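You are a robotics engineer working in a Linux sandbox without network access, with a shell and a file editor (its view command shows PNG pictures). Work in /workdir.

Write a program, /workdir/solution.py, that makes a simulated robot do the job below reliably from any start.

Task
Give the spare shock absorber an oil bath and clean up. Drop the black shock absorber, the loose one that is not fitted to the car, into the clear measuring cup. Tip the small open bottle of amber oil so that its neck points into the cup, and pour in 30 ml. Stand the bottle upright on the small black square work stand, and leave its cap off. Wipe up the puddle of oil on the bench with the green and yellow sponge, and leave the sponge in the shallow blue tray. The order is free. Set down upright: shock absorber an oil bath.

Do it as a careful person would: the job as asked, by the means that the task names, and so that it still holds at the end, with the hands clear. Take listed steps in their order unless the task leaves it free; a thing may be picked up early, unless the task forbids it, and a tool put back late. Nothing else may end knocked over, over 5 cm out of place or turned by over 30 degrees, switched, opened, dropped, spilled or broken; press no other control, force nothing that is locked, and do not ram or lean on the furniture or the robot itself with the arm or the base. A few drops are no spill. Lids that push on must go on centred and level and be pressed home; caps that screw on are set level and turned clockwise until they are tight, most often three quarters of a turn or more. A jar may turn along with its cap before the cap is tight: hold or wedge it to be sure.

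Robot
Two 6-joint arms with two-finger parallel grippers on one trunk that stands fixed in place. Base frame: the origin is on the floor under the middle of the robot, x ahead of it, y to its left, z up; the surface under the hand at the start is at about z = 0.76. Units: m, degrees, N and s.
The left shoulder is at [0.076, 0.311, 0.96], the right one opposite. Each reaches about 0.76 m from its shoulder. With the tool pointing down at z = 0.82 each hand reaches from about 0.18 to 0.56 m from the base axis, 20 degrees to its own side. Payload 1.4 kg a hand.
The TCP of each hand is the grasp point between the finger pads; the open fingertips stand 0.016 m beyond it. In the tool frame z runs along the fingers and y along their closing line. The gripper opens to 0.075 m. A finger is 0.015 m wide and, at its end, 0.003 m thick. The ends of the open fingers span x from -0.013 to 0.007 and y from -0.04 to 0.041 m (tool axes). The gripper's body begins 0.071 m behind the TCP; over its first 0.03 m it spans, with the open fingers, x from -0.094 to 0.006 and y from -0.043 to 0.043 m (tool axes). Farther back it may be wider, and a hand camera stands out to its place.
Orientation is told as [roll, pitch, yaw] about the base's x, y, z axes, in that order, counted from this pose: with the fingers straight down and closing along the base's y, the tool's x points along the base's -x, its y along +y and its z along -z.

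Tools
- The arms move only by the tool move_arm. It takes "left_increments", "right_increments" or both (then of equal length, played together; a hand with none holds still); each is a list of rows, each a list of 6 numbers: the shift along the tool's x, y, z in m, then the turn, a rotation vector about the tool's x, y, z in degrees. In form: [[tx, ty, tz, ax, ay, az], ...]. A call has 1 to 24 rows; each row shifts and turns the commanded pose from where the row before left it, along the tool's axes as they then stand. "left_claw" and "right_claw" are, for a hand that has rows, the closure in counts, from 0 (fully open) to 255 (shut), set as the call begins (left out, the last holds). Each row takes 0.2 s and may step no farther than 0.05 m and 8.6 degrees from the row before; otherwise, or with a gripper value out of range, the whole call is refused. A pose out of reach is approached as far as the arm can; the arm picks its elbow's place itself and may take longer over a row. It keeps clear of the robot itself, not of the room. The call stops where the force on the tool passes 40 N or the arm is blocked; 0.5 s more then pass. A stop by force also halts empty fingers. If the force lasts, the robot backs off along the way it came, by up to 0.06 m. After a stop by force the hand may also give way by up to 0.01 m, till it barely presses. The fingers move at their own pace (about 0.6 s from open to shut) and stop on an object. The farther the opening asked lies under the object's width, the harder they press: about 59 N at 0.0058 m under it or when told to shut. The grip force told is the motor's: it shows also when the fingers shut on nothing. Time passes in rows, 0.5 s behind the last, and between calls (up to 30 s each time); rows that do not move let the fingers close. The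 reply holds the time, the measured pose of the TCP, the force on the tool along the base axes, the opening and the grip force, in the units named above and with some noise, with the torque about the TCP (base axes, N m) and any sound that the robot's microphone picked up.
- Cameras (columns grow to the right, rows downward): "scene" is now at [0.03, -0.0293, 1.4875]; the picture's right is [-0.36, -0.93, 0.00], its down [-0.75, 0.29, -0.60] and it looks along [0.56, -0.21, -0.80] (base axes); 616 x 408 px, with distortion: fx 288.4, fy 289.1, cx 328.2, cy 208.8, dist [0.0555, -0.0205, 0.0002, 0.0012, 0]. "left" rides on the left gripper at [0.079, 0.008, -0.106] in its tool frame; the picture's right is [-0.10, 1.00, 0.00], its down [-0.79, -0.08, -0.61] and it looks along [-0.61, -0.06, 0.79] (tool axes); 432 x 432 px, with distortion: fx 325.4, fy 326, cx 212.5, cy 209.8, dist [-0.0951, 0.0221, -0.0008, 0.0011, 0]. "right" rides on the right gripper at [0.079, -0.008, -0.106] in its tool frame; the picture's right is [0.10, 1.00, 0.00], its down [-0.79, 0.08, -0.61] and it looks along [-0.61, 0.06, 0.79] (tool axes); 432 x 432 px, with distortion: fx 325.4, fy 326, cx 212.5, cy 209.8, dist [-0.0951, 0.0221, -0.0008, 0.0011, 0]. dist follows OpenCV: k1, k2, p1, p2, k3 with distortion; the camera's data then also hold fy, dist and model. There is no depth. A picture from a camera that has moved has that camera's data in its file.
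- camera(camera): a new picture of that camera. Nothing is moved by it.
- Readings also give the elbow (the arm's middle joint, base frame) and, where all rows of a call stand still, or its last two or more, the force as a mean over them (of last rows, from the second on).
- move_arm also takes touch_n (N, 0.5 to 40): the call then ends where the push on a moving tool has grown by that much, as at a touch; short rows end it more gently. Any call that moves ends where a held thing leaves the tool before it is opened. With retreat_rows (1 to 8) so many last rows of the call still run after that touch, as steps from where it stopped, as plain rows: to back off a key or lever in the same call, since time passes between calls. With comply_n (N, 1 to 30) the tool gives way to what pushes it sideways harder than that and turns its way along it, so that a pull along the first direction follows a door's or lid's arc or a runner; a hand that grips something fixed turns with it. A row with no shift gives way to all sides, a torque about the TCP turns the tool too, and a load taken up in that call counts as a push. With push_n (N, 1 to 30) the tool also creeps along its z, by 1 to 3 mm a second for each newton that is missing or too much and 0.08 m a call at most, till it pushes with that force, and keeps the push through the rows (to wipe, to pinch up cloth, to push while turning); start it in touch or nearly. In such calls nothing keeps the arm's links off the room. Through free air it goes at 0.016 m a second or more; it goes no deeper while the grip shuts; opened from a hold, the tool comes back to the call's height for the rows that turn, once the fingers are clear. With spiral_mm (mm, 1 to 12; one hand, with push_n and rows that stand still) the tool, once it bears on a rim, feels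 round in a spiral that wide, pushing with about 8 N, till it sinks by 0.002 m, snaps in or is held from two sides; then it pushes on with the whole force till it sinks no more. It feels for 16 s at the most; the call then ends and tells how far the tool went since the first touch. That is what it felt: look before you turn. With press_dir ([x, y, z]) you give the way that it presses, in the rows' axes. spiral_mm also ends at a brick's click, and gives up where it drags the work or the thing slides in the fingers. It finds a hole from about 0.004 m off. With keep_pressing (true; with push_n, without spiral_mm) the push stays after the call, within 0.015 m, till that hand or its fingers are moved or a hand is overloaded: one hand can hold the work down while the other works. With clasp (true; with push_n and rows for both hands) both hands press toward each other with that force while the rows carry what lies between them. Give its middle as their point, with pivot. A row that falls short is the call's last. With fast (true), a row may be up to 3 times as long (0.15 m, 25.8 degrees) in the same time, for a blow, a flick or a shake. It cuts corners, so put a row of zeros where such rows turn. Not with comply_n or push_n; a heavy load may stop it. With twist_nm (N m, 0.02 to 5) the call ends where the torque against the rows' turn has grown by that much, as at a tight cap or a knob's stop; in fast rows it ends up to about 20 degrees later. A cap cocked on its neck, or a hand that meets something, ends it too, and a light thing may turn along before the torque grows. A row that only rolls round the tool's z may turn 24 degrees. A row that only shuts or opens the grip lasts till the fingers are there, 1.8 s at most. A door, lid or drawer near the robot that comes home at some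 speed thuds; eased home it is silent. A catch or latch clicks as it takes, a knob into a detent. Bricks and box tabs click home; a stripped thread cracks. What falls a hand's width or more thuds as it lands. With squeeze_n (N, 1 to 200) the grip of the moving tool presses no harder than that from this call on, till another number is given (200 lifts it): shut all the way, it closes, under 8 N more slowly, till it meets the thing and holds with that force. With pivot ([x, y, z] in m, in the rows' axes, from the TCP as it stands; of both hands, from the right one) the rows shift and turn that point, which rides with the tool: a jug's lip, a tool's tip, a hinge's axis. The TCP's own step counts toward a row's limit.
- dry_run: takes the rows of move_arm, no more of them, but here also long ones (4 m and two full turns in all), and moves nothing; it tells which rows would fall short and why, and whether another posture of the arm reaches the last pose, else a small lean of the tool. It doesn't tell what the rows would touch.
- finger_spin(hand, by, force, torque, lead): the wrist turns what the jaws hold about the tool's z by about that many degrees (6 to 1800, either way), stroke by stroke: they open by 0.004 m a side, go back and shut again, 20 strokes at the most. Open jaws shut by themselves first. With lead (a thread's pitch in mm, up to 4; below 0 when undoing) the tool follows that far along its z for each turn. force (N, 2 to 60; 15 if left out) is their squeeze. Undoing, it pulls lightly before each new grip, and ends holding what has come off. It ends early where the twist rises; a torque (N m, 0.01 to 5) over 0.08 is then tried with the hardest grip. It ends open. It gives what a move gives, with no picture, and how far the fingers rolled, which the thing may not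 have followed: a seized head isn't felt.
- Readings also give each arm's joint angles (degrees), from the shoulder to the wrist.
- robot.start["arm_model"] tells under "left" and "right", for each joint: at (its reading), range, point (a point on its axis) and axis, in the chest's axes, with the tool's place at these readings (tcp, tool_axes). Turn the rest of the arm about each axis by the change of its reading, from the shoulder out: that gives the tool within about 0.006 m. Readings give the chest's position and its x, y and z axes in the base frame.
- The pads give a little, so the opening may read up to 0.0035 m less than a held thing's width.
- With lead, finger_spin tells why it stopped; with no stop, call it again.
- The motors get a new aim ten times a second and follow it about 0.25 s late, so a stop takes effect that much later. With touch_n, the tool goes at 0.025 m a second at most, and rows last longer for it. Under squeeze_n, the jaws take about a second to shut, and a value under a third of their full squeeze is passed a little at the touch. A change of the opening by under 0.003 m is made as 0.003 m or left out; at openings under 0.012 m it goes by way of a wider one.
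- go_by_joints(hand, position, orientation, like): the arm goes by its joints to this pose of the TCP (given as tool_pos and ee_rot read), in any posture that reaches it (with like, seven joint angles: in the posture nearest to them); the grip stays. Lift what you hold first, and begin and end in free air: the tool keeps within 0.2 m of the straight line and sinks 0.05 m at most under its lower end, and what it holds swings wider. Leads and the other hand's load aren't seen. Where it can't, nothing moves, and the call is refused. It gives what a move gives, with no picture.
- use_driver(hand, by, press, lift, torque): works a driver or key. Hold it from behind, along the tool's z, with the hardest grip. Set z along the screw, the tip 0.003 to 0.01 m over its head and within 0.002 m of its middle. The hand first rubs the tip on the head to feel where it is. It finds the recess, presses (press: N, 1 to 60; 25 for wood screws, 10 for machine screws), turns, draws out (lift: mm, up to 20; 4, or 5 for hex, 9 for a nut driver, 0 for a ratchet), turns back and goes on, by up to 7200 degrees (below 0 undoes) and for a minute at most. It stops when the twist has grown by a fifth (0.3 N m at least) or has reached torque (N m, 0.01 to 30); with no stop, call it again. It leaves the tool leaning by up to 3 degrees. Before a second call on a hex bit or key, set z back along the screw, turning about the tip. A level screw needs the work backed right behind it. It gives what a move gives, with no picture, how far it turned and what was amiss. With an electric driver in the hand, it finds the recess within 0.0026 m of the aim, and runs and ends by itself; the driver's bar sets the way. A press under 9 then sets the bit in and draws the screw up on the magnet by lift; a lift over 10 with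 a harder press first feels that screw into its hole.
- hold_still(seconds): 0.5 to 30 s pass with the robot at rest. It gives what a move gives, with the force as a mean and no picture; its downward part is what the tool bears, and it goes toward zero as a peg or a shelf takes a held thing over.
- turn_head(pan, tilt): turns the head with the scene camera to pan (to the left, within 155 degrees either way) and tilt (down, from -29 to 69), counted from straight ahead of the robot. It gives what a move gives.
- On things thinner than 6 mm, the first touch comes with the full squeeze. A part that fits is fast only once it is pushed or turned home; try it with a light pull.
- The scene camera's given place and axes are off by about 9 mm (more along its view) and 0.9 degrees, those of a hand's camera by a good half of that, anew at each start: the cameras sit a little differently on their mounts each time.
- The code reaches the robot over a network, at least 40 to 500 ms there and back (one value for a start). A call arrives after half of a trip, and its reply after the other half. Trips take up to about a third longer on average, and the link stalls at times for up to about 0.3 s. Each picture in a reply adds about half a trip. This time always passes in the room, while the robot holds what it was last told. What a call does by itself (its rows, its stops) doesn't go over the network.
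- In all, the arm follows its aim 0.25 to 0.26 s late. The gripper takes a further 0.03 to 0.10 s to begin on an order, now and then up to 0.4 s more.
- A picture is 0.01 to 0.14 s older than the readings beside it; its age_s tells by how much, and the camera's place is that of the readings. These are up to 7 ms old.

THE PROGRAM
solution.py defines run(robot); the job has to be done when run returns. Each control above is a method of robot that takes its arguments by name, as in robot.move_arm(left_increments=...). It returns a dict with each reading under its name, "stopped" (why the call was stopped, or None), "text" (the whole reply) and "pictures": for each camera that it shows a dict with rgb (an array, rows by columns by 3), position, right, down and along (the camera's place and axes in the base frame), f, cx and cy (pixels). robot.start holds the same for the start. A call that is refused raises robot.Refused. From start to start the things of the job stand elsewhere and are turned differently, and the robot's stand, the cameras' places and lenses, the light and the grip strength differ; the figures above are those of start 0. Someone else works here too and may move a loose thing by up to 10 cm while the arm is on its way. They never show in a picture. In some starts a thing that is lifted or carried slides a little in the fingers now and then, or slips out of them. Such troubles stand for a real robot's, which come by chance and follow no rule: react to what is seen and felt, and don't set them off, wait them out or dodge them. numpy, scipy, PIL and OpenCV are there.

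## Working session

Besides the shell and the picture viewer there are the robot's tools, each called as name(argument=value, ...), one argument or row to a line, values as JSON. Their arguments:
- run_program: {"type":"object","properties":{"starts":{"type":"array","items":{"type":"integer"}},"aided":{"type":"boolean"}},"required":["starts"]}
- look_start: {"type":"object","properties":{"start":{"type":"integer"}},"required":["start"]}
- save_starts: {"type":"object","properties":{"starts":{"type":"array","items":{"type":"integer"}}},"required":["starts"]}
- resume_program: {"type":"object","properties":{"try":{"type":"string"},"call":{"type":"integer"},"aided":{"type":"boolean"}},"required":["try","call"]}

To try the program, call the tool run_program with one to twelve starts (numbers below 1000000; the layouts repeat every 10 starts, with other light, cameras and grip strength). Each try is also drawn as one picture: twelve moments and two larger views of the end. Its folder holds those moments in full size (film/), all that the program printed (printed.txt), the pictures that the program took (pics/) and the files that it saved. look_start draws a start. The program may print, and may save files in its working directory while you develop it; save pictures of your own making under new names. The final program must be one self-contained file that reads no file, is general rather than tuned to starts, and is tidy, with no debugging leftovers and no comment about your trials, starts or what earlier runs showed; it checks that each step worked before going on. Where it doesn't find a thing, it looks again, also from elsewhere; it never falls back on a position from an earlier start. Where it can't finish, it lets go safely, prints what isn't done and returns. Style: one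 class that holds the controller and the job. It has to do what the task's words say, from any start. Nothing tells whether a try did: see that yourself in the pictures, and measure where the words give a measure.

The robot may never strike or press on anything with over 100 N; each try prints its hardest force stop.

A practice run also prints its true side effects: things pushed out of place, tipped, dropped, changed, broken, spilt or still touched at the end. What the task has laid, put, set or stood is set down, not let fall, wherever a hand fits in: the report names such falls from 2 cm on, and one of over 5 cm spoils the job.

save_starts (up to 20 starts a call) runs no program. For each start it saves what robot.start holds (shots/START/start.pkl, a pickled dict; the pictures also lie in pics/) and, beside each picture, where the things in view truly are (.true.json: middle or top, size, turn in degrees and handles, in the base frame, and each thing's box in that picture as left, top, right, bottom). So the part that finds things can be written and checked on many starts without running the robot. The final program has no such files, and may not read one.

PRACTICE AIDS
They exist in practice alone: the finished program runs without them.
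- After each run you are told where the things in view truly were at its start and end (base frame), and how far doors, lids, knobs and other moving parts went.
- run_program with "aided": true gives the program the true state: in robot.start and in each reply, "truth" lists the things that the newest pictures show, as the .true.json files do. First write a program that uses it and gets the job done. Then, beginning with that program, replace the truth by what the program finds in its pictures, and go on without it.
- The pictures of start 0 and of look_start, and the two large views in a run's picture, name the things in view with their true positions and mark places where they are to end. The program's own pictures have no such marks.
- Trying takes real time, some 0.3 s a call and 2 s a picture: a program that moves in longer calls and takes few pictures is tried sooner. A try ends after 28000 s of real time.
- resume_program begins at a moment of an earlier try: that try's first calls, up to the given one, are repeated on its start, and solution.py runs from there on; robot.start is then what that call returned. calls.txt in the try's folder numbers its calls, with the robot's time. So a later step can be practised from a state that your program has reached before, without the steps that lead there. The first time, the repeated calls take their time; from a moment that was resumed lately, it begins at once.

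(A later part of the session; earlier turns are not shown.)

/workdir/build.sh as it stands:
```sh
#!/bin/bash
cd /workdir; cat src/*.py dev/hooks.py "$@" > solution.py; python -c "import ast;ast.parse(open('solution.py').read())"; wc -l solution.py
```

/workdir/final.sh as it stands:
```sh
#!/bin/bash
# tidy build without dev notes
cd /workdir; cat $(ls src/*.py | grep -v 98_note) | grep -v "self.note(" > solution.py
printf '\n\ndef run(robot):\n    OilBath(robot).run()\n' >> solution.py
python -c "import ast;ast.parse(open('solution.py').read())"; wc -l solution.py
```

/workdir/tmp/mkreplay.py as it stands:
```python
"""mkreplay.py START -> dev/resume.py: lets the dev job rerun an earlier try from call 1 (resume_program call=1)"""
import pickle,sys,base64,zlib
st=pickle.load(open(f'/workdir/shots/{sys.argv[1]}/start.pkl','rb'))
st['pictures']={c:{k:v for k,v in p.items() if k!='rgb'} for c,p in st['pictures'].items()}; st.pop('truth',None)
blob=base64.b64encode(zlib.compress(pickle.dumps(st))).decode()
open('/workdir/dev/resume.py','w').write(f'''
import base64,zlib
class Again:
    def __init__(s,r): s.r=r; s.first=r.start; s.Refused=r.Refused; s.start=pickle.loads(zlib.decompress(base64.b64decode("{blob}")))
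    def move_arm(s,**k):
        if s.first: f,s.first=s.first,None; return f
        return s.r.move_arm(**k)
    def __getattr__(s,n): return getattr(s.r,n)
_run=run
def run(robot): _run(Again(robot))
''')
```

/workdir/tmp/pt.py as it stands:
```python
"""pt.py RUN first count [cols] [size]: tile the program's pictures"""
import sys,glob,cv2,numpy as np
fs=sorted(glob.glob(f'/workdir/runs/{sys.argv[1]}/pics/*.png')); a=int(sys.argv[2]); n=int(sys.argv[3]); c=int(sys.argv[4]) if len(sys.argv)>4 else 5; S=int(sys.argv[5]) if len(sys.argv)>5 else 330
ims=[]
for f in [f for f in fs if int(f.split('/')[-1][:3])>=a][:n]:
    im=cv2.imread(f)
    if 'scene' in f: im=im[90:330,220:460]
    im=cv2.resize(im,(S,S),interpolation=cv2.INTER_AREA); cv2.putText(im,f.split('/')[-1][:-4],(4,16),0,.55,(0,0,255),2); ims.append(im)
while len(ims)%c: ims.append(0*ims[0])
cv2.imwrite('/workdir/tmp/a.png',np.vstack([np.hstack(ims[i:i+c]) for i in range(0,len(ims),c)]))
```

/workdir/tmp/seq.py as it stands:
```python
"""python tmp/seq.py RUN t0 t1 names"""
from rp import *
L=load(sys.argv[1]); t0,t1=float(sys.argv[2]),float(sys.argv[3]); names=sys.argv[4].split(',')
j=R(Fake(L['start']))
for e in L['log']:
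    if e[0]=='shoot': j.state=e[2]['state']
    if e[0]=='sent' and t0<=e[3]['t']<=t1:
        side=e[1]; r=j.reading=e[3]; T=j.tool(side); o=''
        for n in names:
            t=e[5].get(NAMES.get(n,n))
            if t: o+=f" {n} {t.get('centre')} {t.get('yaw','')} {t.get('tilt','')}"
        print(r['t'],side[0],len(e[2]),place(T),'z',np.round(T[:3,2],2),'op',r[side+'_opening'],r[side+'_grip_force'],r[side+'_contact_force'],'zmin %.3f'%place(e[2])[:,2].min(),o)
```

resume_program(
  try="051_start234",
  call=1,
  aided=true,
)

```text
start 234: the program ran to its end; ended at 191 s after 76 calls; force stops 0; side effects: none; picture: runs/057_start234/film.png
truly, at the start (base frame, m): shock absorber middle [0.467, 0.166, 0.768], turned 20.0 degrees; measuring cup middle [0.585, 0.138, 0.79], turned -154.0 degrees; shock oil bottle middle [0.64, -0.057, 0.814], turned -15.0 degrees; car work stand top [0.72, 0.05, 0.81], turned 180.0 degrees; sponge middle [0.466, -0.14, 0.776]; parts tray middle [0.621, -0.187, 0.77], turned 110.0 degrees
truly, at the end (base frame, m): shock absorber middle [0.467, 0.166, 0.768], turned 20.0 degrees; measuring cup middle [0.585, 0.138, 0.79], turned -154.0 degrees; shock oil bottle middle [0.599, -0.035, 0.814], turned -19.0 degrees; car work stand top [0.72, 0.05, 0.81], turned 180.0 degrees; sponge middle [0.621, -0.198, 0.78]; parts tray middle [0.619, -0.199, 0.77], turned 111.0 degrees
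truly, parts that move: front left car wheel turns from 0 (shut) to 360 (open) degrees: -0 at the start, -0 to -0 on the way, -0 at the end; front suspension arm turns from 0 (shut) to 6 (open) degrees: -0 at the start, -0 to -0 on the way, -0 at the end; front suspension arm turns from 0 (shut) to 6 (open) degrees: -0 at the start, -0 to -0 on the way, -0 at the end; front right car wheel turns from 0 (shut) to 360 (open) degrees: -0 at the start, -0 to -0 on the way, -0 at the end; right steering hub turns from -18 (shut) to 18 (open) degrees: -0 at the start, -0 to -0 on the way, -0 at the end; kitchen scale tare button slides from 0 (shut) to 2 (open) mm: -0 at the start, -0 to -0 on the way, -0 at the end; left steering hub turns from -18 (shut) to 18 (open) degrees: -0 at the start, -0 to -0 on the way, -0 at the end; charger mode dial turns from 0 (shut) to 120 (open) degrees: 0 at the start, 0 to 0 on the way, 0 at the end
pour: the bottle slipped from the fingers
END False {'name': 'shock oil bottle', 'centre': [0.599, -0.035, 0.814], 'size': [0.044, 0.044, 0.108], 'yaw': -19.0, 'tilt': 0, 'foot_top_z': [0.76, 0.868], 't': None}
```

```bash
cd /workdir/tmp && R=$(ls ../runs | tail -1); grep -E "STOPPED|pour plan|rebased" ../runs/$R/out.txt | cut -c1-200; python seq.py $R 100 200 bottle 2>&1 | grep " l " | tail -9 | cut -c1-200
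```

```text
  pour plan -105.0 -30.0 [0.121  0.0646 0.05   0.0321 0.0303 0.0392] 80.0 0.42 16.0 0.1182 0.0442 31.7593
  STOPPED stopped in row 21 (left hand): the held thing left the tool; the commanded pose is now the measured one 0.0172 21.2 24 []
156.8 l 8 [ 0.5833 -0.0207  0.8418] z [ 0.74 -0.44 -0.51] op 0.0749 0.1 [4.7, -2.8, -2.3] zmin 0.857  bottle [0.64, -0.057, 0.814] -15.0 0
160.2 l 7 [ 0.6152 -0.0346  0.8324] z [ 0.75 -0.43 -0.5 ] op 0.0749 0.1 [-0.1, -0.3, 0.6] zmin 0.831  bottle [0.64, -0.057, 0.814] -15.0 0
163.4 l 7 [ 0.642  -0.0475  0.8161] z [ 0.75 -0.43 -0.5 ] op 0.0749 0.0 [-6.2, 3.6, 1.2] zmin 0.817  bottle [0.64, -0.057, 0.814] -15.0 0
166.3 l 1 [ 0.642  -0.0475  0.8152] z [ 0.75 -0.43 -0.5 ] op 0.0422 21.7 [-7.0, 3.3, 1.6] zmin 0.817  bottle [0.64, -0.057, 0.814] -15.0 0
168.6 l 6 [ 0.6399 -0.0452  0.846 ] z [ 0.74 -0.43 -0.52] op 0.0419 22.1 [-1.3, -0.5, -3.2] zmin 0.846  bottle [0.637, -0.055, 0.842] -15.0 1
176.3 l 24 [ 0.584  -0.0176  0.8618] z [ 0.69 -0.52 -0.5 ] op 0.0172 21.2 [-5.1, 1.7, 0.6] zmin 0.878  bottle [0.599, -0.036, 0.814] -19.0 0
180.9 l 1 [ 0.5842 -0.0177  0.8625] z [ 0.7  -0.52 -0.5 ] op 0.0749 0.0 [-0.8, 0.4, -0.4] zmin 0.870  bottle [0.599, -0.035, 0.814] -19.0 0
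183.2 l 6 [ 0.5843 -0.0175  0.9206] z [ 0.69 -0.52 -0.5 ] op 0.0749 0.1 [0.7, -0.7, -2.4] zmin 0.890  bottle [0.599, -0.035, 0.814] -19.0 0
188.8 l 23 [0.2476 0.4978 1.0312] z [ 0.17 -0.01 -0.98] op 0.0749 0.0 [2.3, 1.0, 0.0] zmin 0.935  bottle [0.599, -0.035, 0.814] -19.0 0
```

```bash
cd /workdir; ls runs/053_start240/pics | grep png | tail -14 | tr '\n' ' '; n=$(ls runs/053_start240/pics | grep png | tail -10 | head -1 | cut -c1-3); python tmp/pt.py 053_start240 $((10#$n)) 10 5 300
```

```text
144_left.png 149_scene.png 151_left.png 154_left.png 160_left.png 162_left.png 170_left.png 174_left.png 178_left.png 182_left.png 185_left.png 187_left.png 195_left.png 198_scene.png 
```

View /workdir/tmp/a.png

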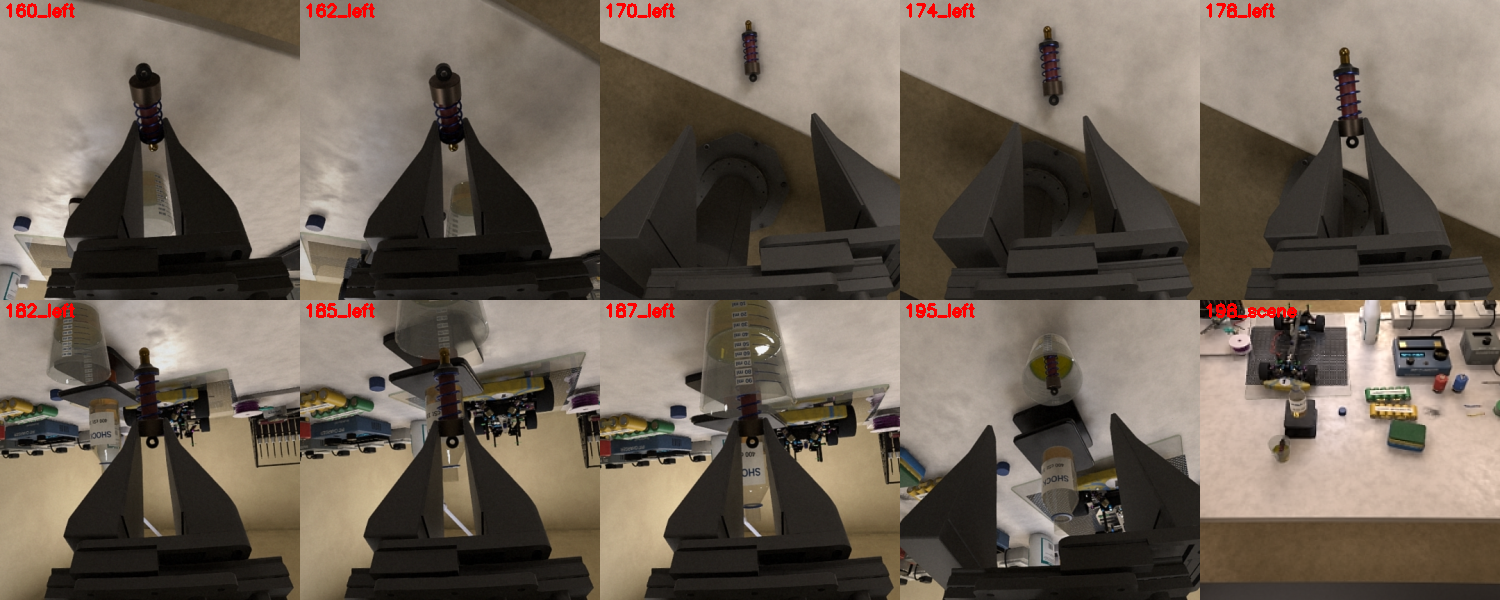

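```bash
cd /workdir && ./final.sh && awk 'length>120' solution.py | wc -l && grep -nE "note|pickle|truth|open\(|imwrite" solution.py; cp solution.py tmp/final_v10.py
```

```text
1520 solution.py
0
```

run_program(
  starts=[250,251,252,253,254,255,256,257,258,259],
)

```text
start 250: the program ran to its end; ended at 343 s after 179 calls; force stops 0; side effects: none; picture: runs/058_start250/film.png
truly, at the start (base frame, m): shock absorber middle [0.368, 0.114, 0.768], turned 28.0 degrees; measuring cup middle [0.504, 0.145, 0.79], turned 62.0 degrees; shock oil bottle middle [0.584, -0.058, 0.814], turned -125.0 degrees; car work stand top [0.62, 0.1, 0.81], turned 180.0 degrees; sponge middle [0.422, -0.133, 0.776]; parts tray middle [0.564, -0.188, 0.77], turned 76.0 degrees; car work stand middle [0.62, 0.1, 0.785], turned -90.0 degrees
truly, at the end (base frame, m): shock absorber middle [0.52, 0.14, 0.794], turned -170.0 degrees; measuring cup middle [0.511, 0.143, 0.79], turned 62.0 degrees; shock oil bottle middle [0.619, 0.098, 0.864], turned -80.0 degrees; car work stand top [0.62, 0.1, 0.81], turned 180.0 degrees; sponge middle [0.563, -0.195, 0.78]; parts tray middle [0.561, -0.194, 0.77], turned 77.0 degrees
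truly, parts that move: front left car wheel turns from 0 (shut) to 360 (open) degrees: -0 at the start, -0 to -0 on the way, -0 at the end; front suspension arm turns from 0 (shut) to 6 (open) degrees: -0 at the start, -0 to -0 on the way, -0 at the end; front suspension arm turns from 0 (shut) to 6 (open) degrees: -0 at the start, -0 to -0 on the way, -0 at the end; front right car wheel turns from 0 (shut) to 360 (open) degrees: -0 at the start, -0 to -0 on the way, -0 at the end; right steering hub turns from -18 (shut) to 18 (open) degrees: -0 at the start, -0 to -0 on the way, -0 at the end; left steering hub turns from -18 (shut) to 18 (open) degrees: -0 at the start, -0 to -0 on the way, -0 at the end; charger mode dial turns from 0 (shut) to 120 (open) degrees: 0 at the start, 0 to 0 on the way, 0 at the end; charger start key slides from 0 (shut) to 2 (open) mm: -0 at the start, -0 to -0 on the way, -0 at the end
The cup was last measured at 29.6 ml of oil.

start 251: the program ran to its end; ended at 378 s after 180 calls; force stops 0; side effects: none; picture: runs/058_start251/film.png
truly, at the start (base frame, m): shock absorber middle [0.545, 0.268, 0.768], turned -149.0 degrees; measuring cup middle [0.442, 0.188, 0.79], turned 85.0 degrees; shock oil bottle middle [0.62, 0.008, 0.814], turned 174.0 degrees; car work stand top [0.67, 0.15, 0.81], turned -180.0 degrees; sponge middle [0.434, -0.069, 0.776]; parts tray middle [0.593, -0.101, 0.77], turned -51.0 degrees; motor wire middle [0.701, -0.362, 0.762], turned -80.0 degrees; solder reel middle [0.715, -0.456, 0.772], turned -90.0 degrees; motor wire middle [0.736, -0.362, 0.762], turned -90.0 degrees; battery pack middle [0.705, -0.12, 0.771], turned -94.0 degrees; electric motor middle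 [0.805, -0.33, 0.787], turned -90.0 degrees; electric motor middle [0.805, -0.27, 0.787], turned -90.0 degrees; battery pack middle [0.775, -0.11, 0.771], turned -87.0 degrees
truly, at the end (base frame, m): shock absorber middle [0.454, 0.185, 0.794], turned 2.0 degrees; measuring cup middle [0.442, 0.188, 0.79], turned 85.0 degrees; shock oil bottle middle [0.67, 0.147, 0.864], turned -178.0 degrees; car work stand top [0.67, 0.15, 0.81], turned 180.0 degrees; sponge middle [0.587, -0.096, 0.781]; parts tray middle [0.585, -0.098, 0.77], turned -51.0 degrees
truly, parts that move: front left car wheel turns from 0 (shut) to 360 (open) degrees: -0 at the start, -0 to -0 on the way, -0 at the end; front suspension arm turns from 0 (shut) to 6 (open) degrees: -0 at the start, -0 to -0 on the way, -0 at the end; front suspension arm turns from 0 (shut) to 6 (open) degrees: -0 at the start, -0 to -0 on the way, -0 at the end; front right car wheel turns from 0 (shut) to 360 (open) degrees: -0 at the start, -0 to -0 on the way, -0 at the end; right steering hub turns from -18 (shut) to 18 (open) degrees: -0 at the start, -0 to -0 on the way, -0 at the end; left steering hub turns from -18 (shut) to 18 (open) degrees: -0 at the start, -0 to -0 on the way, -0 at the end; charger mode dial turns from 0 (shut) to 120 (open) degrees: 0 at the start, 0 to 0 on the way, 0 at the end; front suspension arm turns from 0 (shut) to 6 (open) degrees: -0 at the start, -0 to -0 on the way, -0 at the end
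bathe_shock: the shock is not where it was expected
The cup was last measured at 29.1 ml of oil.

start 252: the program ran to its end; ended at 369 s after 176 calls; force stops 0; side effects: none; picture: runs/058_start252/film.png
truly, at the start (base frame, m): shock absorber middle [0.506, 0.197, 0.768], turned -7.0 degrees; measuring cup middle [0.558, 0.275, 0.79], turned 0.0 degrees; shock oil bottle middle [0.575, -0.028, 0.814], turned 178.0 degrees; car work stand top [0.67, 0.1, 0.81], turned 180.0 degrees; sponge middle [0.421, -0.134, 0.776]; parts tray middle [0.549, -0.167, 0.77], turned -51.0 degrees; car work stand middle [0.67, 0.1, 0.785], turned -90.0 degrees
truly, at the end (base frame, m): shock absorber middle [0.571, 0.275, 0.793], turned -157.0 degrees; measuring cup middle [0.562, 0.276, 0.79], turned -1.0 degrees; shock oil bottle middle [0.668, 0.101, 0.864], turned -164.0 degrees; car work stand top [0.67, 0.1, 0.81], turned 180.0 degrees; sponge middle [0.546, -0.159, 0.78]; parts tray middle [0.545, -0.16, 0.77], turned -53.0 degrees
truly, parts that move: front left car wheel turns from 0 (shut) to 360 (open) degrees: -0 at the start, -0 to -0 on the way, -0 at the end; front suspension arm turns from 0 (shut) to 6 (open) degrees: -0 at the start, -0 to -0 on the way, -0 at the end; left steering hub turns from -18 (shut) to 18 (open) degrees: -0 at the start, -0 to -0 on the way, -0 at the end; front suspension arm turns from 0 (shut) to 6 (open) degrees: -0 at the start, -0 to -0 on the way, -0 at the end; right steering hub turns from -18 (shut) to 18 (open) degrees: -0 at the start, -0 to -0 on the way, -0 at the end; front right car wheel turns from 0 (shut) to 360 (open) degrees: -0 at the start, -0 to -0 on the way, -0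 at the end; kitchen scale tare button slides from 0 (shut) to 2 (open) mm: -0 at the start, -0 to -0 on the way, -0 at the end; charger mode dial turns from 0 (shut) to 120 (open) degrees: 0 at the start, 0 to 0 on the way, 0 at the end
The cup was last measured at 29.1 ml of oil.

start 253: the program ran to its end; ended at 329 s after 155 calls; force stops 0; side effects: none; picture: runs/058_start253/film.png
truly, at the start (base frame, m): shock absorber middle [0.381, 0.145, 0.768], turned 108.0 degrees; measuring cup middle [0.497, 0.216, 0.79], turned -168.0 degrees; shock oil bottle middle [0.521, 0.111, 0.814], turned -24.0 degrees; car work stand top [0.62, 0.1, 0.81], turned 180.0 degrees; sponge middle [0.428, -0.181, 0.776]; parts tray middle [0.555, -0.15, 0.77], turned -167.0 degrees; motor wire middle [0.651, -0.412, 0.762], turned -80.0 degrees; battery pack middle [0.655, -0.17, 0.771], turned -94.0 degrees; motor wire middle [0.686, -0.412, 0.762], turned -90.0 degrees; solder reel middle [0.665, -0.506, 0.772], turned -90.0 degrees; electric motor middle [0.755, -0.32, 0.787], turned -90.0 degrees; battery pack middle [0.725, -0.16, 0.771], turned -87.0 degrees; electric motor middle [0.755, -0.38, 0.787], turned -90.0 degrees; oil bottle cap middle [0.66, -0.02, 0.768], turned -90.0 degrees; soldering iron middle [0.75, -0.538, 0.794], turned -90.0 degrees; charger mode dial middle [0.831, -0.235, 0.81], turned to 0.0 degrees (shut 0.0, open 120.0)
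truly, at the end (base frame, m): shock absorber middle [0.5, 0.216, 0.788], turned -2.0 degrees; measuring cup middle [0.497, 0.216, 0.79], turned -168.0 degrees; shock oil bottle middle [0.618, 0.099, 0.864], turned -65.0 degrees; car work stand top [0.62, 0.1, 0.81], turned -180.0 degrees; sponge middle [0.55, -0.148, 0.78]; parts tray middle [0.549, -0.148, 0.77], turned -168.0 degrees
truly, parts that move: charger mode dial turns from 0 (shut) to 120 (open) degrees: 0 at the start, 0 to 0 on the way, 0 at the end; front left car wheel turns from 0 (shut) to 360 (open) degrees: -0 at the start, -0 to -0 on the way, -0 at the end; front suspension arm turns from 0 (shut) to 6 (open) degrees: -0 at the start, -0 to -0 on the way, -0 at the end; front suspension arm turns from 0 (shut) to 6 (open) degrees: -0 at the start, -0 to -0 on the way, -0 at the end; front right car wheel turns from 0 (shut) to 360 (open) degrees: -0 at the start, -0 to -0 on the way, -0 at the end; left steering hub turns from -18 (shut) to 18 (open) degrees: -0 at the start, -0 to -0 on the way, -0 at the end; right steering hub turns from -18 (shut) to 18 (open) degrees: -0 at the start, -0 to -0 on the way, -0 at the end; kitchen scale tare button slides from 0 (shut) to 2 (open) mm: -0 at the start, -0 to -0 on the way, -0 at the end
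The cup was last measured at 29.7 ml of oil.

start 254: the program ran to its end; ended at 330 s after 175 calls; force stops 0; side effects: none; picture: runs/058_start254/film.png
truly, at the start (base frame, m): shock absorber middle [0.467, 0.166, 0.768], turned 20.0 degrees; measuring cup middle [0.585, 0.138, 0.79], turned -154.0 degrees; shock oil bottle middle [0.64, -0.057, 0.814], turned -15.0 degrees; car work stand top [0.72, 0.05, 0.81], turned 180.0 degrees; sponge middle [0.466, -0.14, 0.776]; parts tray middle [0.621, -0.187, 0.77], turned 110.0 degrees
truly, at the end (base frame, m): shock absorber middle [0.596, 0.136, 0.793], turned -170.0 degrees; measuring cup middle [0.587, 0.137, 0.79], turned -154.0 degrees; shock oil bottle middle [0.715, 0.055, 0.864], turned 15.0 degrees; car work stand top [0.72, 0.05, 0.81], turned 180.0 degrees; sponge middle [0.619, -0.202, 0.78]; parts tray middle [0.618, -0.202, 0.77], turned 113.0 degrees
truly, parts that move: front left car wheel turns from 0 (shut) to 360 (open) degrees: -0 at the start, -0 to -0 on the way, -0 at the end; front suspension arm turns from 0 (shut) to 6 (open) degrees: -0 at the start, -0 to -0 on the way, -0 at the end; front suspension arm turns from 0 (shut) to 6 (open) degrees: -0 at the start, -0 to -0 on the way, -0 at the end; right steering hub turns from -18 (shut) to 18 (open) degrees: -0 at the start, -0 to -0 on the way, -0 at the end; front right car wheel turns from 0 (shut) to 360 (open) degrees: -0 at the start, -0 to -0 on the way, -0 at the end; left steering hub turns from -18 (shut) to 18 (open) degrees: -0 at the start, -0 to -0 on the way, -0 at the end; charger mode dial turns from 0 (shut) to 120 (open) degrees: 0 at the start, 0 to 0 on the way, 0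 at the end; front suspension arm turns from 0 (shut) to 6 (open) degrees: -0 at the start, -0 to -0 on the way, -0 at the end
The cup was last measured at 29.6 ml of oil.

start 255: the program ran to its end; ended at 314 s after 168 calls; force stops 0; side effects: none; picture: runs/058_start255/film.png
truly, at the start (base frame, m): shock absorber middle [0.473, 0.273, 0.768], turned -126.0 degrees; measuring cup middle [0.614, 0.314, 0.79], turned 127.0 degrees; shock oil bottle middle [0.655, 0.027, 0.814], turned -92.0 degrees; car work stand top [0.72, 0.15, 0.81], turned 180.0 degrees; sponge middle [0.547, -0.027, 0.776]; parts tray middle [0.632, -0.148, 0.77], turned 164.0 degrees; solder reel middle [0.765, -0.456, 0.772], turned -90.0 degrees; battery pack middle [0.755, -0.12, 0.771], turned -94.0 degrees
truly, at the end (base frame, m): shock absorber middle [0.629, 0.316, 0.794], turned 26.0 degrees; measuring cup middle [0.616, 0.315, 0.79], turned 127.0 degrees; shock oil bottle middle [0.723, 0.149, 0.864], turned -87.0 degrees; car work stand top [0.72, 0.15, 0.81], turned -180.0 degrees; sponge middle [0.636, -0.139, 0.78]; parts tray middle [0.635, -0.141, 0.77], turned 163.0 degrees
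truly, parts that move: front left car wheel turns from 0 (shut) to 360 (open) degrees: -0 at the start, -0 to -0 on the way, -0 at the end; front suspension arm turns from 0 (shut) to 6 (open) degrees: -0 at the start, -0 to -0 on the way, -0 at the end; front suspension arm turns from 0 (shut) to 6 (open) degrees: -0 at the start, -0 to -0 on the way, -0 at the end; front right car wheel turns from 0 (shut) to 360 (open) degrees: -0 at the start, -0 to -0 on the way, -0 at the end; right steering hub turns from -18 (shut) to 18 (open) degrees: -0 at the start, -0 to -0 on the way, -0 at the end; charger mode dial turns from 0 (shut) to 120 (open) degrees: 0 at the start, 0 to 0 on the way, 0 at the end; front suspension arm turns from 0 (shut) to 6 (open) degrees: -0 at the start, -0 to -0 on the way, -0 at the end; charger start key slides from 0 (shut) to 2 (open) mm: -0 at the start, -0 to -0 on the way, -0 at the end
The cup was last measured at 30.2 ml of oil.

start 256: the program ran to its end; ended at 344 s after 179 calls; force stops 0; side effects: none; picture: runs/058_start256/film.png
truly, at the start (base frame, m): shock absorber middle [0.466, 0.08, 0.768], turned -9.0 degrees; measuring cup middle [0.569, 0.163, 0.79], turned 62.0 degrees; shock oil bottle middle [0.652, -0.041, 0.814], turned 143.0 degrees; car work stand top [0.72, 0.05, 0.81], turned 180.0 degrees; sponge middle [0.482, -0.202, 0.776]; parts tray middle [0.653, -0.199, 0.77], turned 38.0 degrees
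truly, at the end (base frame, m): shock absorber middle [0.577, 0.16, 0.788], turned 176.0 degrees; measuring cup middle [0.575, 0.161, 0.79], turned 62.0 degrees; shock oil bottle middle [0.712, 0.051, 0.864], turned 173.0 degrees; car work stand top [0.72, 0.05, 0.81], turned 180.0 degrees; sponge middle [0.646, -0.207, 0.78]; parts tray middle [0.645, -0.205, 0.77], turned 39.0 degrees
truly, parts that move: front left car wheel turns from 0 (shut) to 360 (open) degrees: -0 at the start, -0 to -0 on the way, -0 at the end; front suspension arm turns from 0 (shut) to 6 (open) degrees: -0 at the start, -0 to -0 on the way, -0 at the end; front suspension arm turns from 0 (shut) to 6 (open) degrees: -0 at the start, -0 to -0 on the way, -0 at the end; right steering hub turns from -18 (shut) to 18 (open) degrees: -0 at the start, -0 to -0 on the way, -0 at the end; front right car wheel turns from 0 (shut) to 360 (open) degrees: -0 at the start, -0 to -0 on the way, -0 at the end; kitchen scale tare button slides from 0 (shut) to 2 (open) mm: -0 at the start, -0 to -0 on the way, -0 at the end; left steering hub turns from -18 (shut) to 18 (open) degrees: -0 at the start, -0 to -0 on the way, -0 at the end; charger mode dial turns from 0 (shut) to 120 (open) degrees: 0 at the start, 0 to 0 on the way, 0 at the end
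The cup was last measured at 30.1 ml of oil.

start 257: the program ran to its end; ended at 302 s after 154 calls; force stops 0; side effects: none; picture: runs/058_start257/film.png
truly, at the start (base frame, m): shock absorber middle [0.379, 0.201, 0.768], turned 53.0 degrees; measuring cup middle [0.49, 0.159, 0.79], turned -122.0 degrees; shock oil bottle middle [0.508, -0.114, 0.814], turned -109.0 degrees; car work stand top [0.62, 0.1, 0.81], turned 180.0 degrees; sponge middle [0.389, -0.087, 0.776]; parts tray middle [0.458, -0.22, 0.77], turned -108.0 degrees; battery pack middle [0.655, -0.17, 0.771], turned -94.0 degrees; motor wire middle [0.686, -0.412, 0.762], turned -90.0 degrees; solder reel middle [0.665, -0.506, 0.772], turned -90.0 degrees; electric motor middle [0.755, -0.32, 0.787], turned -90.0 degrees; battery pack middle [0.725, -0.16, 0.771], turned -87.0 degrees; electric motor middle [0.755, -0.38, 0.787], turned -90.0 degrees; oil bottle cap middle [0.66, -0.02, 0.768], turned -90.0 degrees; charger mode dial middle [0.831, -0.235, 0.81], turned to 0.0 degrees (shut 0.0, open 120.0)
truly, at the end (base frame, m): shock absorber middle [0.506, 0.154, 0.793], turned -178.0 degrees; measuring cup middle [0.497, 0.157, 0.79], turned -122.0 degrees; shock oil bottle middle [0.618, 0.099, 0.864], turned -54.0 degrees; car work stand top [0.62, 0.1, 0.81], turned 180.0 degrees; sponge middle [0.456, -0.227, 0.78]; parts tray middle [0.456, -0.227, 0.77], turned -108.0 degrees
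truly, parts that move: charger mode dial turns from 0 (shut) to 120 (open) degrees: 0 at the start, 0 to 0 on the way, 0 at the end; front left car wheel turns from 0 (shut) to 360 (open) degrees: -0 at the start, -0 to -0 on the way, -0 at the end; front suspension arm turns from 0 (shut) to 6 (open) degrees: -0 at the start, -0 to -0 on the way, -0 at the end; front suspension arm turns from 0 (shut) to 6 (open) degrees: -0 at the start, -0 to -0 on the way, -0 at the end; front right car wheel turns from 0 (shut) to 360 (open) degrees: -0 at the start, -0 to -0 on the way, -0 at the end; right steering hub turns from -18 (shut) to 18 (open) degrees: -0 at the start, -0 to -0 on the way, -0 at the end; left steering hub turns from -18 (shut) to 18 (open) degrees: -0 at the start, -0 to -0 on the way, -0 at the end; motor shaft turns from 0 (shut) to 360 (open) degrees: 0 at the start, 0 to 0 on the way, 0 at the end
The cup was last measured at 29.5 ml of oil.

start 258: the program ran to its end; ended at 299 s after 162 calls; force stops 0; side effects: none; picture: runs/058_start258/film.png
truly, at the start (base frame, m): shock absorber middle [0.387, 0.299, 0.768], turned -100.0 degrees; measuring cup middle [0.494, 0.248, 0.79], turned -74.0 degrees; shock oil bottle middle [0.565, 0.025, 0.814], turned -147.0 degrees; car work stand top [0.62, 0.15, 0.81], turned 180.0 degrees; sponge middle [0.436, -0.04, 0.776]; parts tray middle [0.52, -0.2, 0.77], turned -157.0 degrees; motor wire middle [0.651, -0.362, 0.762], turned -80.0 degrees; motor wire middle [0.686, -0.362, 0.762], turned -90.0 degrees; battery pack middle [0.655, -0.12, 0.771], turned -94.0 degrees; electric motor middle [0.755, -0.33, 0.787], turned -90.0 degrees; electric motor middle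 [0.755, -0.27, 0.787], turned -90.0 degrees; battery pack middle [0.725, -0.11, 0.771], turned -87.0 degrees; car work stand middle [0.62, 0.15, 0.785], turned -90.0 degrees; soldering iron middle [0.75, -0.488, 0.794], turned -90.0 degrees; soldering iron rest middle [0.75, -0.52, 0.781], turned -90.0 degrees; white-rimmed spare wheel middle [0.66, -0.63, 0.774], turned -90.0 degrees
truly, at the end (base frame, m): shock absorber middle [0.506, 0.249, 0.794], turned 23.0 degrees; measuring cup middle [0.494, 0.248, 0.79], turned -74.0 degrees; shock oil bottle middle [0.619, 0.149, 0.864], turned -122.0 degrees; car work stand top [0.62, 0.15, 0.81], turned 180.0 degrees; sponge middle [0.513, -0.203, 0.78]; parts tray middle [0.513, -0.203, 0.77], turned -158.0 degrees
truly, parts that move: front left car wheel turns from 0 (shut) to 360 (open) degrees: -0 at the start, -0 to -0 on the way, -0 at the end; left steering hub turns from -18 (shut) to 18 (open) degrees: -0 at the start, -0 to -0 on the way, -0 at the end; front suspension arm turns from 0 (shut) to 6 (open) degrees: -0 at the start, -0 to -0 on the way, -0 at the end; front suspension arm turns from 0 (shut) to 6 (open) degrees: -0 at the start, -0 to -0 on the way, -0 at the end; front right car wheel turns from 0 (shut) to 360 (open) degrees: -0 at the start, -0 to -0 on the way, -0 at the end; right steering hub turns from -18 (shut) to 18 (open) degrees: -0 at the start, -0 to -0 on the way, -0 at the end; kitchen scale tare button slides from 0 (shut) to 2 (open) mm: -0 at the start, -0 to -0 on the way, -0 at the end; charger mode dial turns from 0 (shut) to 120 (open) degrees: 0 at the start, 0 to 0 on the way, 0 at the end
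The cup was last measured at 29.8 ml of oil.

start 259: the program ran to its end; ended at 320 s after 174 calls; force stops 0; side effects: none; picture: runs/058_start259/film.png
truly, at the start (base frame, m): shock absorber middle [0.436, 0.103, 0.768], turned -36.0 degrees; measuring cup middle [0.537, 0.173, 0.79], turned 72.0 degrees; shock oil bottle middle [0.635, -0.054, 0.814], turned -162.0 degrees; car work stand top [0.67, 0.05, 0.81], turned 180.0 degrees; sponge middle [0.426, -0.165, 0.776]; parts tray middle [0.592, -0.305, 0.77], turned 67.0 degrees
truly, at the end (base frame, m): shock absorber middle [0.55, 0.169, 0.793], turned -174.0 degrees; measuring cup middle [0.541, 0.172, 0.79], turned 72.0 degrees; shock oil bottle middle [0.668, 0.051, 0.864], turned 176.0 degrees; car work stand top [0.67, 0.05, 0.81], turned -180.0 degrees; sponge middle [0.591, -0.313, 0.78]; parts tray middle [0.589, -0.312, 0.77], turned 67.0 degrees
truly, parts that move: front left car wheel turns from 0 (shut) to 360 (open) degrees: -0 at the start, -0 to -0 on the way, -0 at the end; left steering hub turns from -18 (shut) to 18 (open) degrees: -0 at the start, -0 to -0 on the way, -0 at the end; front suspension arm turns from 0 (shut) to 6 (open) degrees: -0 at the start, -0 to -0 on the way, -0 at the end; front suspension arm turns from 0 (shut) to 6 (open) degrees: -0 at the start, -0 to -0 on the way, -0 at the end; front right car wheel turns from 0 (shut) to 360 (open) degrees: -0 at the start, -0 to -0 on the way, -0 at the end; right steering hub turns from -18 (shut) to 18 (open) degrees: -0 at the start, -0 to -0 on the way, -0 at the end; charger mode dial turns from 0 (shut) to 120 (open) degrees: 0 at the start, 0 to 0 on the way, 0 at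 the end; front suspension arm turns from 0 (shut) to 6 (open) degrees: -0 at the start, -0 to -0 on the way, -0 at the end
The cup was last measured at 29.0 ml of oil.
```

```bash
cd /workdir; cat tmp/shk2.py; grep -n "def glimpse" -A22 src/20_vision.py
```

```text
"""shk2.py RUN...: true shock axis in the cup at each call of the insertion (mm along the hand's heading)"""
import pickle,sys,glob,numpy as np
for pre in sys.argv[1:]:
  for d in sorted(glob.glob(f'/workdir/runs/{pre}*')):
    L=pickle.load(open(d+'/log.pkl','rb'))
    seq=[e for e in L['log'] if e[0]=='sent' and e[1]=='left']
    held=[i for i,e in enumerate(seq) if e[4]=='shock']
    if not held: continue
    k=held[-1]; print(d.split('/')[-1]); c0=None
    for i in range(k-6,k+3):
        e=seq[i]; s,c=e[5]['shock absorber'],e[5]['measuring cup']
        if s['centre'][2]>.85: continue
        z=e[2][-1][:3,2]; u=z[:2]/np.linalg.norm(z[:2]); v=np.array([-u[1],u[0]])
        if c0 is None: c0=np.array(c['centre'][:2])
        r=1000*(np.array(s['centre'][:2])-c['centre'][:2]); cm=1000*(c['centre'][:2]-c0)
        print('   rows %2d %s centre %3.0f %3.0f foot z %3.0f tilt %d yaw %4.0f | cup %2.0f %2.0f t%d | open %.1f pitch %.0f F %s'%(len(e[2]),'held' if e[4] else 'free',r@u,r@v,1000*(s['foot_top_z'][0]-.76),s['tilt'],(s['yaw']-np.degrees(np.arctan2(u[1],u[0]))+90)%180-90,cm@u,cm@v,c['tilt'],1000*e[3]['left_opening'],e[3]['left_ee_rot'][1],e[3]['left_contact_force']))
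248:    def glimpse(self, shot, name, cover):
249-        """Tell whether the little that shows of a thing past a cover is where it should be."""
250-        self.hide(shot, name, [cover])
251-        outline = self.outline(shot, name)[0]
252-        reach = 0.008 * shot["f"] / length(self.spot(name) - place(self.camera(shot)))
253-        self.note("glimpse", name, self.slide(shot, outline, reach)[1] if outline else -1)
254-        return bool(outline) and self.slide(shot, outline, reach)[1] > 0.3
255-
256-    def search(self, shot, name, within):
257-        """Look for a thing in a picture taken from above: within reach of its last place, if it had one."""
258-        material, points, _ = FROM_ABOVE.get(name, SHAPES[name])[0]
259-        sign, marks = SIGNS[name]
260-        self.hide(shot, name, self.holder)
261-        xs, ys = np.arange(.28, .84, .004), np.arange(-.50, .50, .004)
262-        spots = np.stack(grid(xs, ys, [BENCH]), -1).reshape(len(xs), len(ys), 3)
263-        view = self.sample(self.masked(shot, material), self.pixels(shot, None, spots + Z * points[:, 2].mean()))
264-        view = np.clip(np.nan_to_num(view), 0, 1.5)
265-        blur = np.ptp(points[:, 1]) / 3 / .004
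266-        blob = ndimage.gaussian_filter(view, blur) - ndimage.gaussian_filter(view, 2.5 * blur)
267-        near = name not in self.anchor or length((spots - self.spot(name))[..., :2]) < within
268-        peaks = np.argwhere((blob == ndimage.maximum_filter(blob, 5)) & (blob > 0.03) & near)
269-        peaks = peaks[np.argsort(-blob[tuple(peaks.T)])[:80 if name in ROUND else 14]]
270-        before = dict(self.anchor), dict(self.support), self.state.copy(), self.cov
```

save_starts(
  starts=[253,256,240],
)

```text
shots/253: start.pkl, pics/000_scene.true.json, pics/000_right.true.json, pics/000_left.true.json
shots/256: start.pkl, pics/000_scene.true.json, pics/000_right.true.json, pics/000_left.true.json
shots/240: start.pkl, pics/000_scene.true.json, pics/000_right.true.json, pics/000_left.true.json
```

```bash
cd /workdir && python tmp/mkreplay.py 253 && ./build.sh dev/resume.py
```

```text
1616 solution.py
```

resume_program(
  try="058_start253",
  call=1,
  aided=true,
)

```text
start 253: the program ran to its end; ended at 334 s after 153 calls; force stops 0; side effects: none; picture: runs/060_start253/film.png
truly, at the start (base frame, m): shock absorber middle [0.381, 0.145, 0.768], turned 108.0 degrees; measuring cup middle [0.497, 0.216, 0.79], turned -168.0 degrees; shock oil bottle middle [0.521, 0.111, 0.814], turned -24.0 degrees; car work stand top [0.62, 0.1, 0.81], turned 180.0 degrees; sponge middle [0.428, -0.181, 0.776]; parts tray middle [0.555, -0.15, 0.77], turned -167.0 degrees; motor wire middle [0.651, -0.412, 0.762], turned -80.0 degrees; battery pack middle [0.655, -0.17, 0.771], turned -94.0 degrees; motor wire middle [0.686, -0.412, 0.762], turned -90.0 degrees; solder reel middle [0.665, -0.506, 0.772], turned -90.0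 degrees; electric motor middle [0.755, -0.32, 0.787], turned -90.0 degrees; battery pack middle [0.725, -0.16, 0.771], turned -87.0 degrees; electric motor middle [0.755, -0.38, 0.787], turned -90.0 degrees; oil bottle cap middle [0.66, -0.02, 0.768], turned -90.0 degrees; soldering iron middle [0.75, -0.538, 0.794], turned -90.0 degrees; charger mode dial middle [0.831, -0.235, 0.81], turned to 0.0 degrees (shut 0.0, open 120.0)
truly, at the end (base frame, m): shock absorber middle [0.508, 0.213, 0.793], turned 7.0 degrees; measuring cup middle [0.497, 0.216, 0.79], turned -168.0 degrees; shock oil bottle middle [0.617, 0.101, 0.864], turned -65.0 degrees; car work stand top [0.62, 0.1, 0.81], turned -180.0 degrees; sponge middle [0.552, -0.149, 0.78]; parts tray middle [0.552, -0.149, 0.77], turned -168.0 degrees
truly, parts that move: charger mode dial turns from 0 (shut) to 120 (open) degrees: 0 at the start, 0 to 0 on the way, 0 at the end; front left car wheel turns from 0 (shut) to 360 (open) degrees: -0 at the start, -0 to -0 on the way, -0 at the end; front suspension arm turns from 0 (shut) to 6 (open) degrees: -0 at the start, -0 to -0 on the way, -0 at the end; front suspension arm turns from 0 (shut) to 6 (open) degrees: -0 at the start, -0 to -0 on the way, -0 at the end; front right car wheel turns from 0 (shut) to 360 (open) degrees: -0 at the start, -0 to -0 on the way, -0 at the end; left steering hub turns from -18 (shut) to 18 (open) degrees: -0 at the start, -0 to -0 on the way, -0 at the end; right steering hub turns from -18 (shut) to 18 (open) degrees: -0 at the start, -0 to -0 on the way, -0 at the end; kitchen scale tare button slides from 0 (shut) to 2 (open) mm: -0 at the start, -0 to -0 on the way, -0 at the end
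The cup was last measured at 30.0 ml of oil.
```

```bash
cd /workdir && python tmp/mkreplay.py 256 && ./build.sh dev/resume.py
```

```text
1616 solution.py
```

resume_program(
  try="058_start256",
  call=1,
  aided=true,
)

```text
start 256: the program ran to its end; ended at 339 s after 172 calls; force stops 0; side effects: none; picture: runs/061_start256/film.png
truly, at the start (base frame, m): shock absorber middle [0.466, 0.08, 0.768], turned -9.0 degrees; measuring cup middle [0.569, 0.163, 0.79], turned 62.0 degrees; shock oil bottle middle [0.652, -0.041, 0.814], turned 143.0 degrees; car work stand top [0.72, 0.05, 0.81], turned 180.0 degrees; sponge middle [0.482, -0.202, 0.776]; parts tray middle [0.653, -0.199, 0.77], turned 38.0 degrees
truly, at the end (base frame, m): shock absorber middle [0.582, 0.159, 0.794], turned -157.0 degrees; measuring cup middle [0.571, 0.161, 0.79], turned 66.0 degrees; shock oil bottle middle [0.711, 0.05, 0.864], turned 162.0 degrees; car work stand top [0.72, 0.05, 0.81], turned 180.0 degrees; sponge middle [0.649, -0.206, 0.78]; parts tray middle [0.648, -0.205, 0.77], turned 39.0 degrees
truly, parts that move: front left car wheel turns from 0 (shut) to 360 (open) degrees: -0 at the start, -0 to -0 on the way, -0 at the end; front suspension arm turns from 0 (shut) to 6 (open) degrees: -0 at the start, -0 to -0 on the way, -0 at the end; front suspension arm turns from 0 (shut) to 6 (open) degrees: -0 at the start, -0 to -0 on the way, -0 at the end; right steering hub turns from -18 (shut) to 18 (open) degrees: -0 at the start, -0 to -0 on the way, -0 at the end; front right car wheel turns from 0 (shut) to 360 (open) degrees: -0 at the start, -0 to -0 on the way, -0 at the end; kitchen scale tare button slides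 from 0 (shut) to 2 (open) mm: -0 at the start, -0 to -0 on the way, -0 at the end; left steering hub turns from -18 (shut) to 18 (open) degrees: -0 at the start, -0 to -0 on the way, -0 at the end; charger mode dial turns from 0 (shut) to 120 (open) degrees: 0 at the start, 0 to 0 on the way, 0 at the end
The cup was last measured at 29.2 ml of oil.
```

```bash
cd /workdir && ls runs | tail -3; python tmp/shk2.py 059 060 061 047_start183 047_start193 052
```

```text
058_start259
060_start253
061_start256
060_start253
   rows  1 free centre  43 -129 foot z   0 tilt 1 yaw    5 | cup  0  0 t0 | open 15.2 pitch 29 F [-0.6, -0.4, -0.4]
   rows  6 held centre  42 -129 foot z  41 tilt 1 yaw    5 | cup  0  0 t0 | open 15.2 pitch 29 F [-0.1, -0.2, -1.4]
   rows  8 held centre   5   0 foot z  27 tilt 78 yaw   35 | cup  0  0 t0 | open 15.2 pitch -48 F [0.7, 0.7, 1.8]
   rows  2 held centre   8  -1 foot z  25 tilt 79 yaw   36 | cup  0  0 t0 | open 15.2 pitch -49 F [-2.8, 1.1, 1.0]
   rows  7 held centre   7   1 foot z   3 tilt 78 yaw   35 | cup  0  0 t0 | open 15.2 pitch -48 F [-0.6, 0.6, 1.3]
   rows  1 free centre  11  -0 foot z   1 tilt 71 yaw   21 | cup  0  0 t0 | open 23.2 pitch -49 F [0.7, -0.1, 2.1]
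   rows  9 free centre  11  -0 foot z   1 tilt 71 yaw   21 | cup  0  0 t0 | open 23.2 pitch -49 F [-0.5, 0.1, -3.4]
061_start256
   rows  8 held centre   5   0 foot z  22 tilt 78 yaw   39 | cup  0  0 t0 | open 15.1 pitch -48 F [0.5, 1.6, 1.6]
   rows  2 held centre   8  -1 foot z  18 tilt 78 yaw   40 | cup  0  0 t0 | open 15.1 pitch -49 F [-7.2, 1.5, 0.8]
   rows  7 held centre  10  -1 foot z   2 tilt 79 yaw   40 | cup  1  0 t0 | open 15.1 pitch -49 F [-1.2, 0.5, 2.6]
   rows  1 free centre  11   1 foot z   1 tilt 75 yaw   39 | cup  2 -1 t0 | open 23.2 pitch -49 F [-2.5, 1.3, 2.1]
   rows  8 free centre  11   1 foot z   1 tilt 75 yaw   39 | cup  2 -1 t0 | open 23.2 pitch -49 F [0.1, -1.3, -2.1]
047_start183
   rows  1 free centre -121   5 foot z  -8 tilt 52 yaw    3 | cup  0  0 t0 | open 14.6 pitch 31 F [-0.6, -2.6, 2.4]
   rows  6 held centre -120  -2 foot z  31 tilt 52 yaw    6 | cup  0  0 t0 | open 14.6 pitch 31 F [-0.3, -0.8, -2.9]
   rows  9 held centre  -0   2 foot z  19 tilt 85 yaw   16 | cup  0  0 t0 | open 14.4 pitch -51 F [1.0, 0.7, 1.6]
   rows  2 held centre   2  -1 foot z  12 tilt 85 yaw   15 | cup  0  0 t0 | open 14.4 pitch -50 F [-4.5, 1.2, 1.3]
   rows  7 held centre   2  -1 foot z   2 tilt 84 yaw   17 | cup  6  0 t0 | open 14.4 pitch -52 F [-2.0, -0.7, 4.1]
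   rows  1 free centre   1   0 foot z  -1 tilt 83 yaw   20 | cup  7  1 t0 | open 22.4 pitch -52 F [-1.3, 0.2, 2.0]
   rows  9 free centre   1   0 foot z  -1 tilt 83 yaw   19 | cup  7  1 t0 | open 22.4 pitch -50 F [-0.2, -0.6, -3.4]
047_start193
   rows  8 held centre   4   3 foot z  24 tilt 82 yaw   27 | cup  0  0 t0 | open 15.1 pitch -51 F [0.8, -1.5, 2.1]
   rows  2 held centre   9   3 foot z  20 tilt 82 yaw   28 | cup  0  0 t0 | open 15.1 pitch -51 F [-3.8, 1.0, 2.1]
   rows  2 held centre  10   4 foot z  22 tilt 82 yaw   28 | cup  0  0 t0 | open 15.1 pitch -51 F [1.9, -0.4, -2.7]
   rows  7 held centre  10   2 foot z   2 tilt 80 yaw   25 | cup  0  0 t0 | open 15.1 pitch -51 F [0.0, 0.9, 3.1]
   rows  1 free centre  12  -0 foot z   2 tilt 77 yaw   -3 | cup  0  0 t0 | open 23.0 pitch -51 F [-0.3, 0.6, 2.1]
   rows  9 free centre  -0  -2 foot z  -4 tilt 95 yaw   80 | cup  0  0 t0 | open 23.0 pitch -52 F [-1.0, -0.6, -3.2]
052_start232
   rows  8 held centre   3   2 foot z  17 tilt 79 yaw   32 | cup  0  0 t0 | open 15.1 pitch -50 F [-1.8, 0.0, 1.4]
   rows  2 held centre  11   1 foot z  18 tilt 80 yaw   35 | cup  0  0 t0 | open 15.1 pitch -51 F [0.5, 0.6, 1.1]
   rows  2 held centre   9   1 foot z  17 tilt 80 yaw   33 | cup  0  0 t0 | open 15.1 pitch -51 F [1.4, -0.4, -0.7]
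   rows  2 held centre   8  -0 foot z  18 tilt 79 yaw   33 | cup  0  0 t0 | open 15.1 pitch -50 F [4.4, 1.2, -2.4]
   rows  7 held centre   8   1 foot z   1 tilt 75 yaw   25 | cup  1 -1 t0 | open 15.1 pitch -51 F [1.4, -0.2, 1.3]
   rows  1 free centre  10  -0 foot z   1 tilt 70 yaw   16 | cup  2 -0 t0 | open 22.9 pitch -51 F [-0.8, -0.3, 2.8]
   rows  8 free centre  10  -0 foot z   1 tilt 70 yaw   17 | cup  2 -0 t0 | open 22.9 pitch -51 F [-0.4, -0.1, -2.2]
052_start234
   rows  6 held centre  41 148 foot z  36 tilt 2 yaw   12 | cup  0  0 t0 | open 15.2 pitch 26 F [4.9, -3.5, -3.4]
   rows  8 held centre   4   3 foot z  20 tilt 80 yaw   41 | cup  0  0 t0 | open 15.2 pitch -49 F [-6.3, 1.0, 1.4]
   rows  2 held centre  10  -1 foot z  16 tilt 80 yaw   44 | cup  0  0 t0 | open 15.2 pitch -49 F [-8.1, 2.8, 0.9]
   rows  2 held centre   8   1 foot z  15 tilt 80 yaw   40 | cup  0  0 t0 | open 15.2 pitch -49 F [4.2, -1.3, -1.3]
   rows  7 held centre   7   0 foot z   2 tilt 80 yaw   43 | cup  4  0 t0 | open 15.2 pitch -50 F [1.0, 0.5, 2.9]
   rows  1 free centre  10   1 foot z   1 tilt 74 yaw   33 | cup  4  0 t0 | open 23.1 pitch -49 F [-2.1, 0.2, 2.5]
   rows  9 free centre  11   2 foot z   1 tilt 73 yaw   33 | cup  3  0 t0 | open 23.1 pitch -49 F [0.2, -0.6, -3.1]
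052_start236
   rows  5 held centre   1   2 foot z  57 tilt 77 yaw   34 | cup  0  0 t0 | open 15.0 pitch -47 F [-5.2, 1.6, 0.1]
   rows  8 held centre   4   1 foot z  17 tilt 78 yaw   37 | cup  0  0 t0 | open 15.0 pitch -47 F [0.0, -0.3, 0.8]
   rows  2 held centre   6  -0 foot z  12 tilt 77 yaw   37 | cup  0  0 t0 | open 15.0 pitch -47 F [-5.0, 1.5, -0.1]
   rows  2 held centre   4  -1 foot z  10 tilt 77 yaw   35 | cup  0  0 t0 | open 15.0 pitch -46 F [1.2, -1.3, -2.1]
   rows  2 held centre   5  -0 foot z  14 tilt 77 yaw   36 | cup  0  0 t0 | open 15.0 pitch -47 F [3.6, -0.8, -2.3]
   rows  7 held centre   4  -1 foot z   2 tilt 79 yaw   39 | cup  7  0 t0 | open 15.0 pitch -49 F [-0.2, 0.8, 4.1]
   rows  1 free centre   9  -0 foot z   1 tilt 70 yaw   27 | cup  7  0 t0 | open 23.0 pitch -48 F [0.2, 0.3, 2.4]
   rows  9 free centre   9  -2 foot z   1 tilt 70 yaw   24 | cup  7  0 t0 | open 23.0 pitch -47 F [0.1, 0.5, -2.1]
052_start238
   rows  8 held centre   3   1 foot z  16 tilt 78 yaw   33 | cup  0  0 t0 | open 15.1 pitch -46 F [-0.6, 0.6, 2.0]
   rows  2 held centre  14   1 foot z  26 tilt 79 yaw   35 | cup  0  0 t0 | open 15.1 pitch -48 F [-0.4, -0.5, -2.0]
   rows  2 held centre  10   2 foot z  22 tilt 79 yaw   33 | cup  0  0 t0 | open 15.1 pitch -47 F [2.6, -0.6, -1.1]
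   rows  2 held centre  10   1 foot z  24 tilt 79 yaw   36 | cup  0  0 t0 | open 15.1 pitch -48 F [6.4, -1.8, -2.2]
   rows  8 held centre   9   1 foot z   1 tilt 75 yaw   28 | cup  2  0 t0 | open 15.1 pitch -48 F [-2.1, 0.7, 4.4]
   rows  1 free centre  11   2 foot z   1 tilt 71 yaw   21 | cup  4  0 t0 | open 23.0 pitch -48 F [-3.8, 0.8, 4.7]
   rows  9 free centre  11   1 foot z   1 tilt 71 yaw   21 | cup  4  0 t0 | open 23.3 pitch -47 F [0.4, 0.2, -2.2]
```

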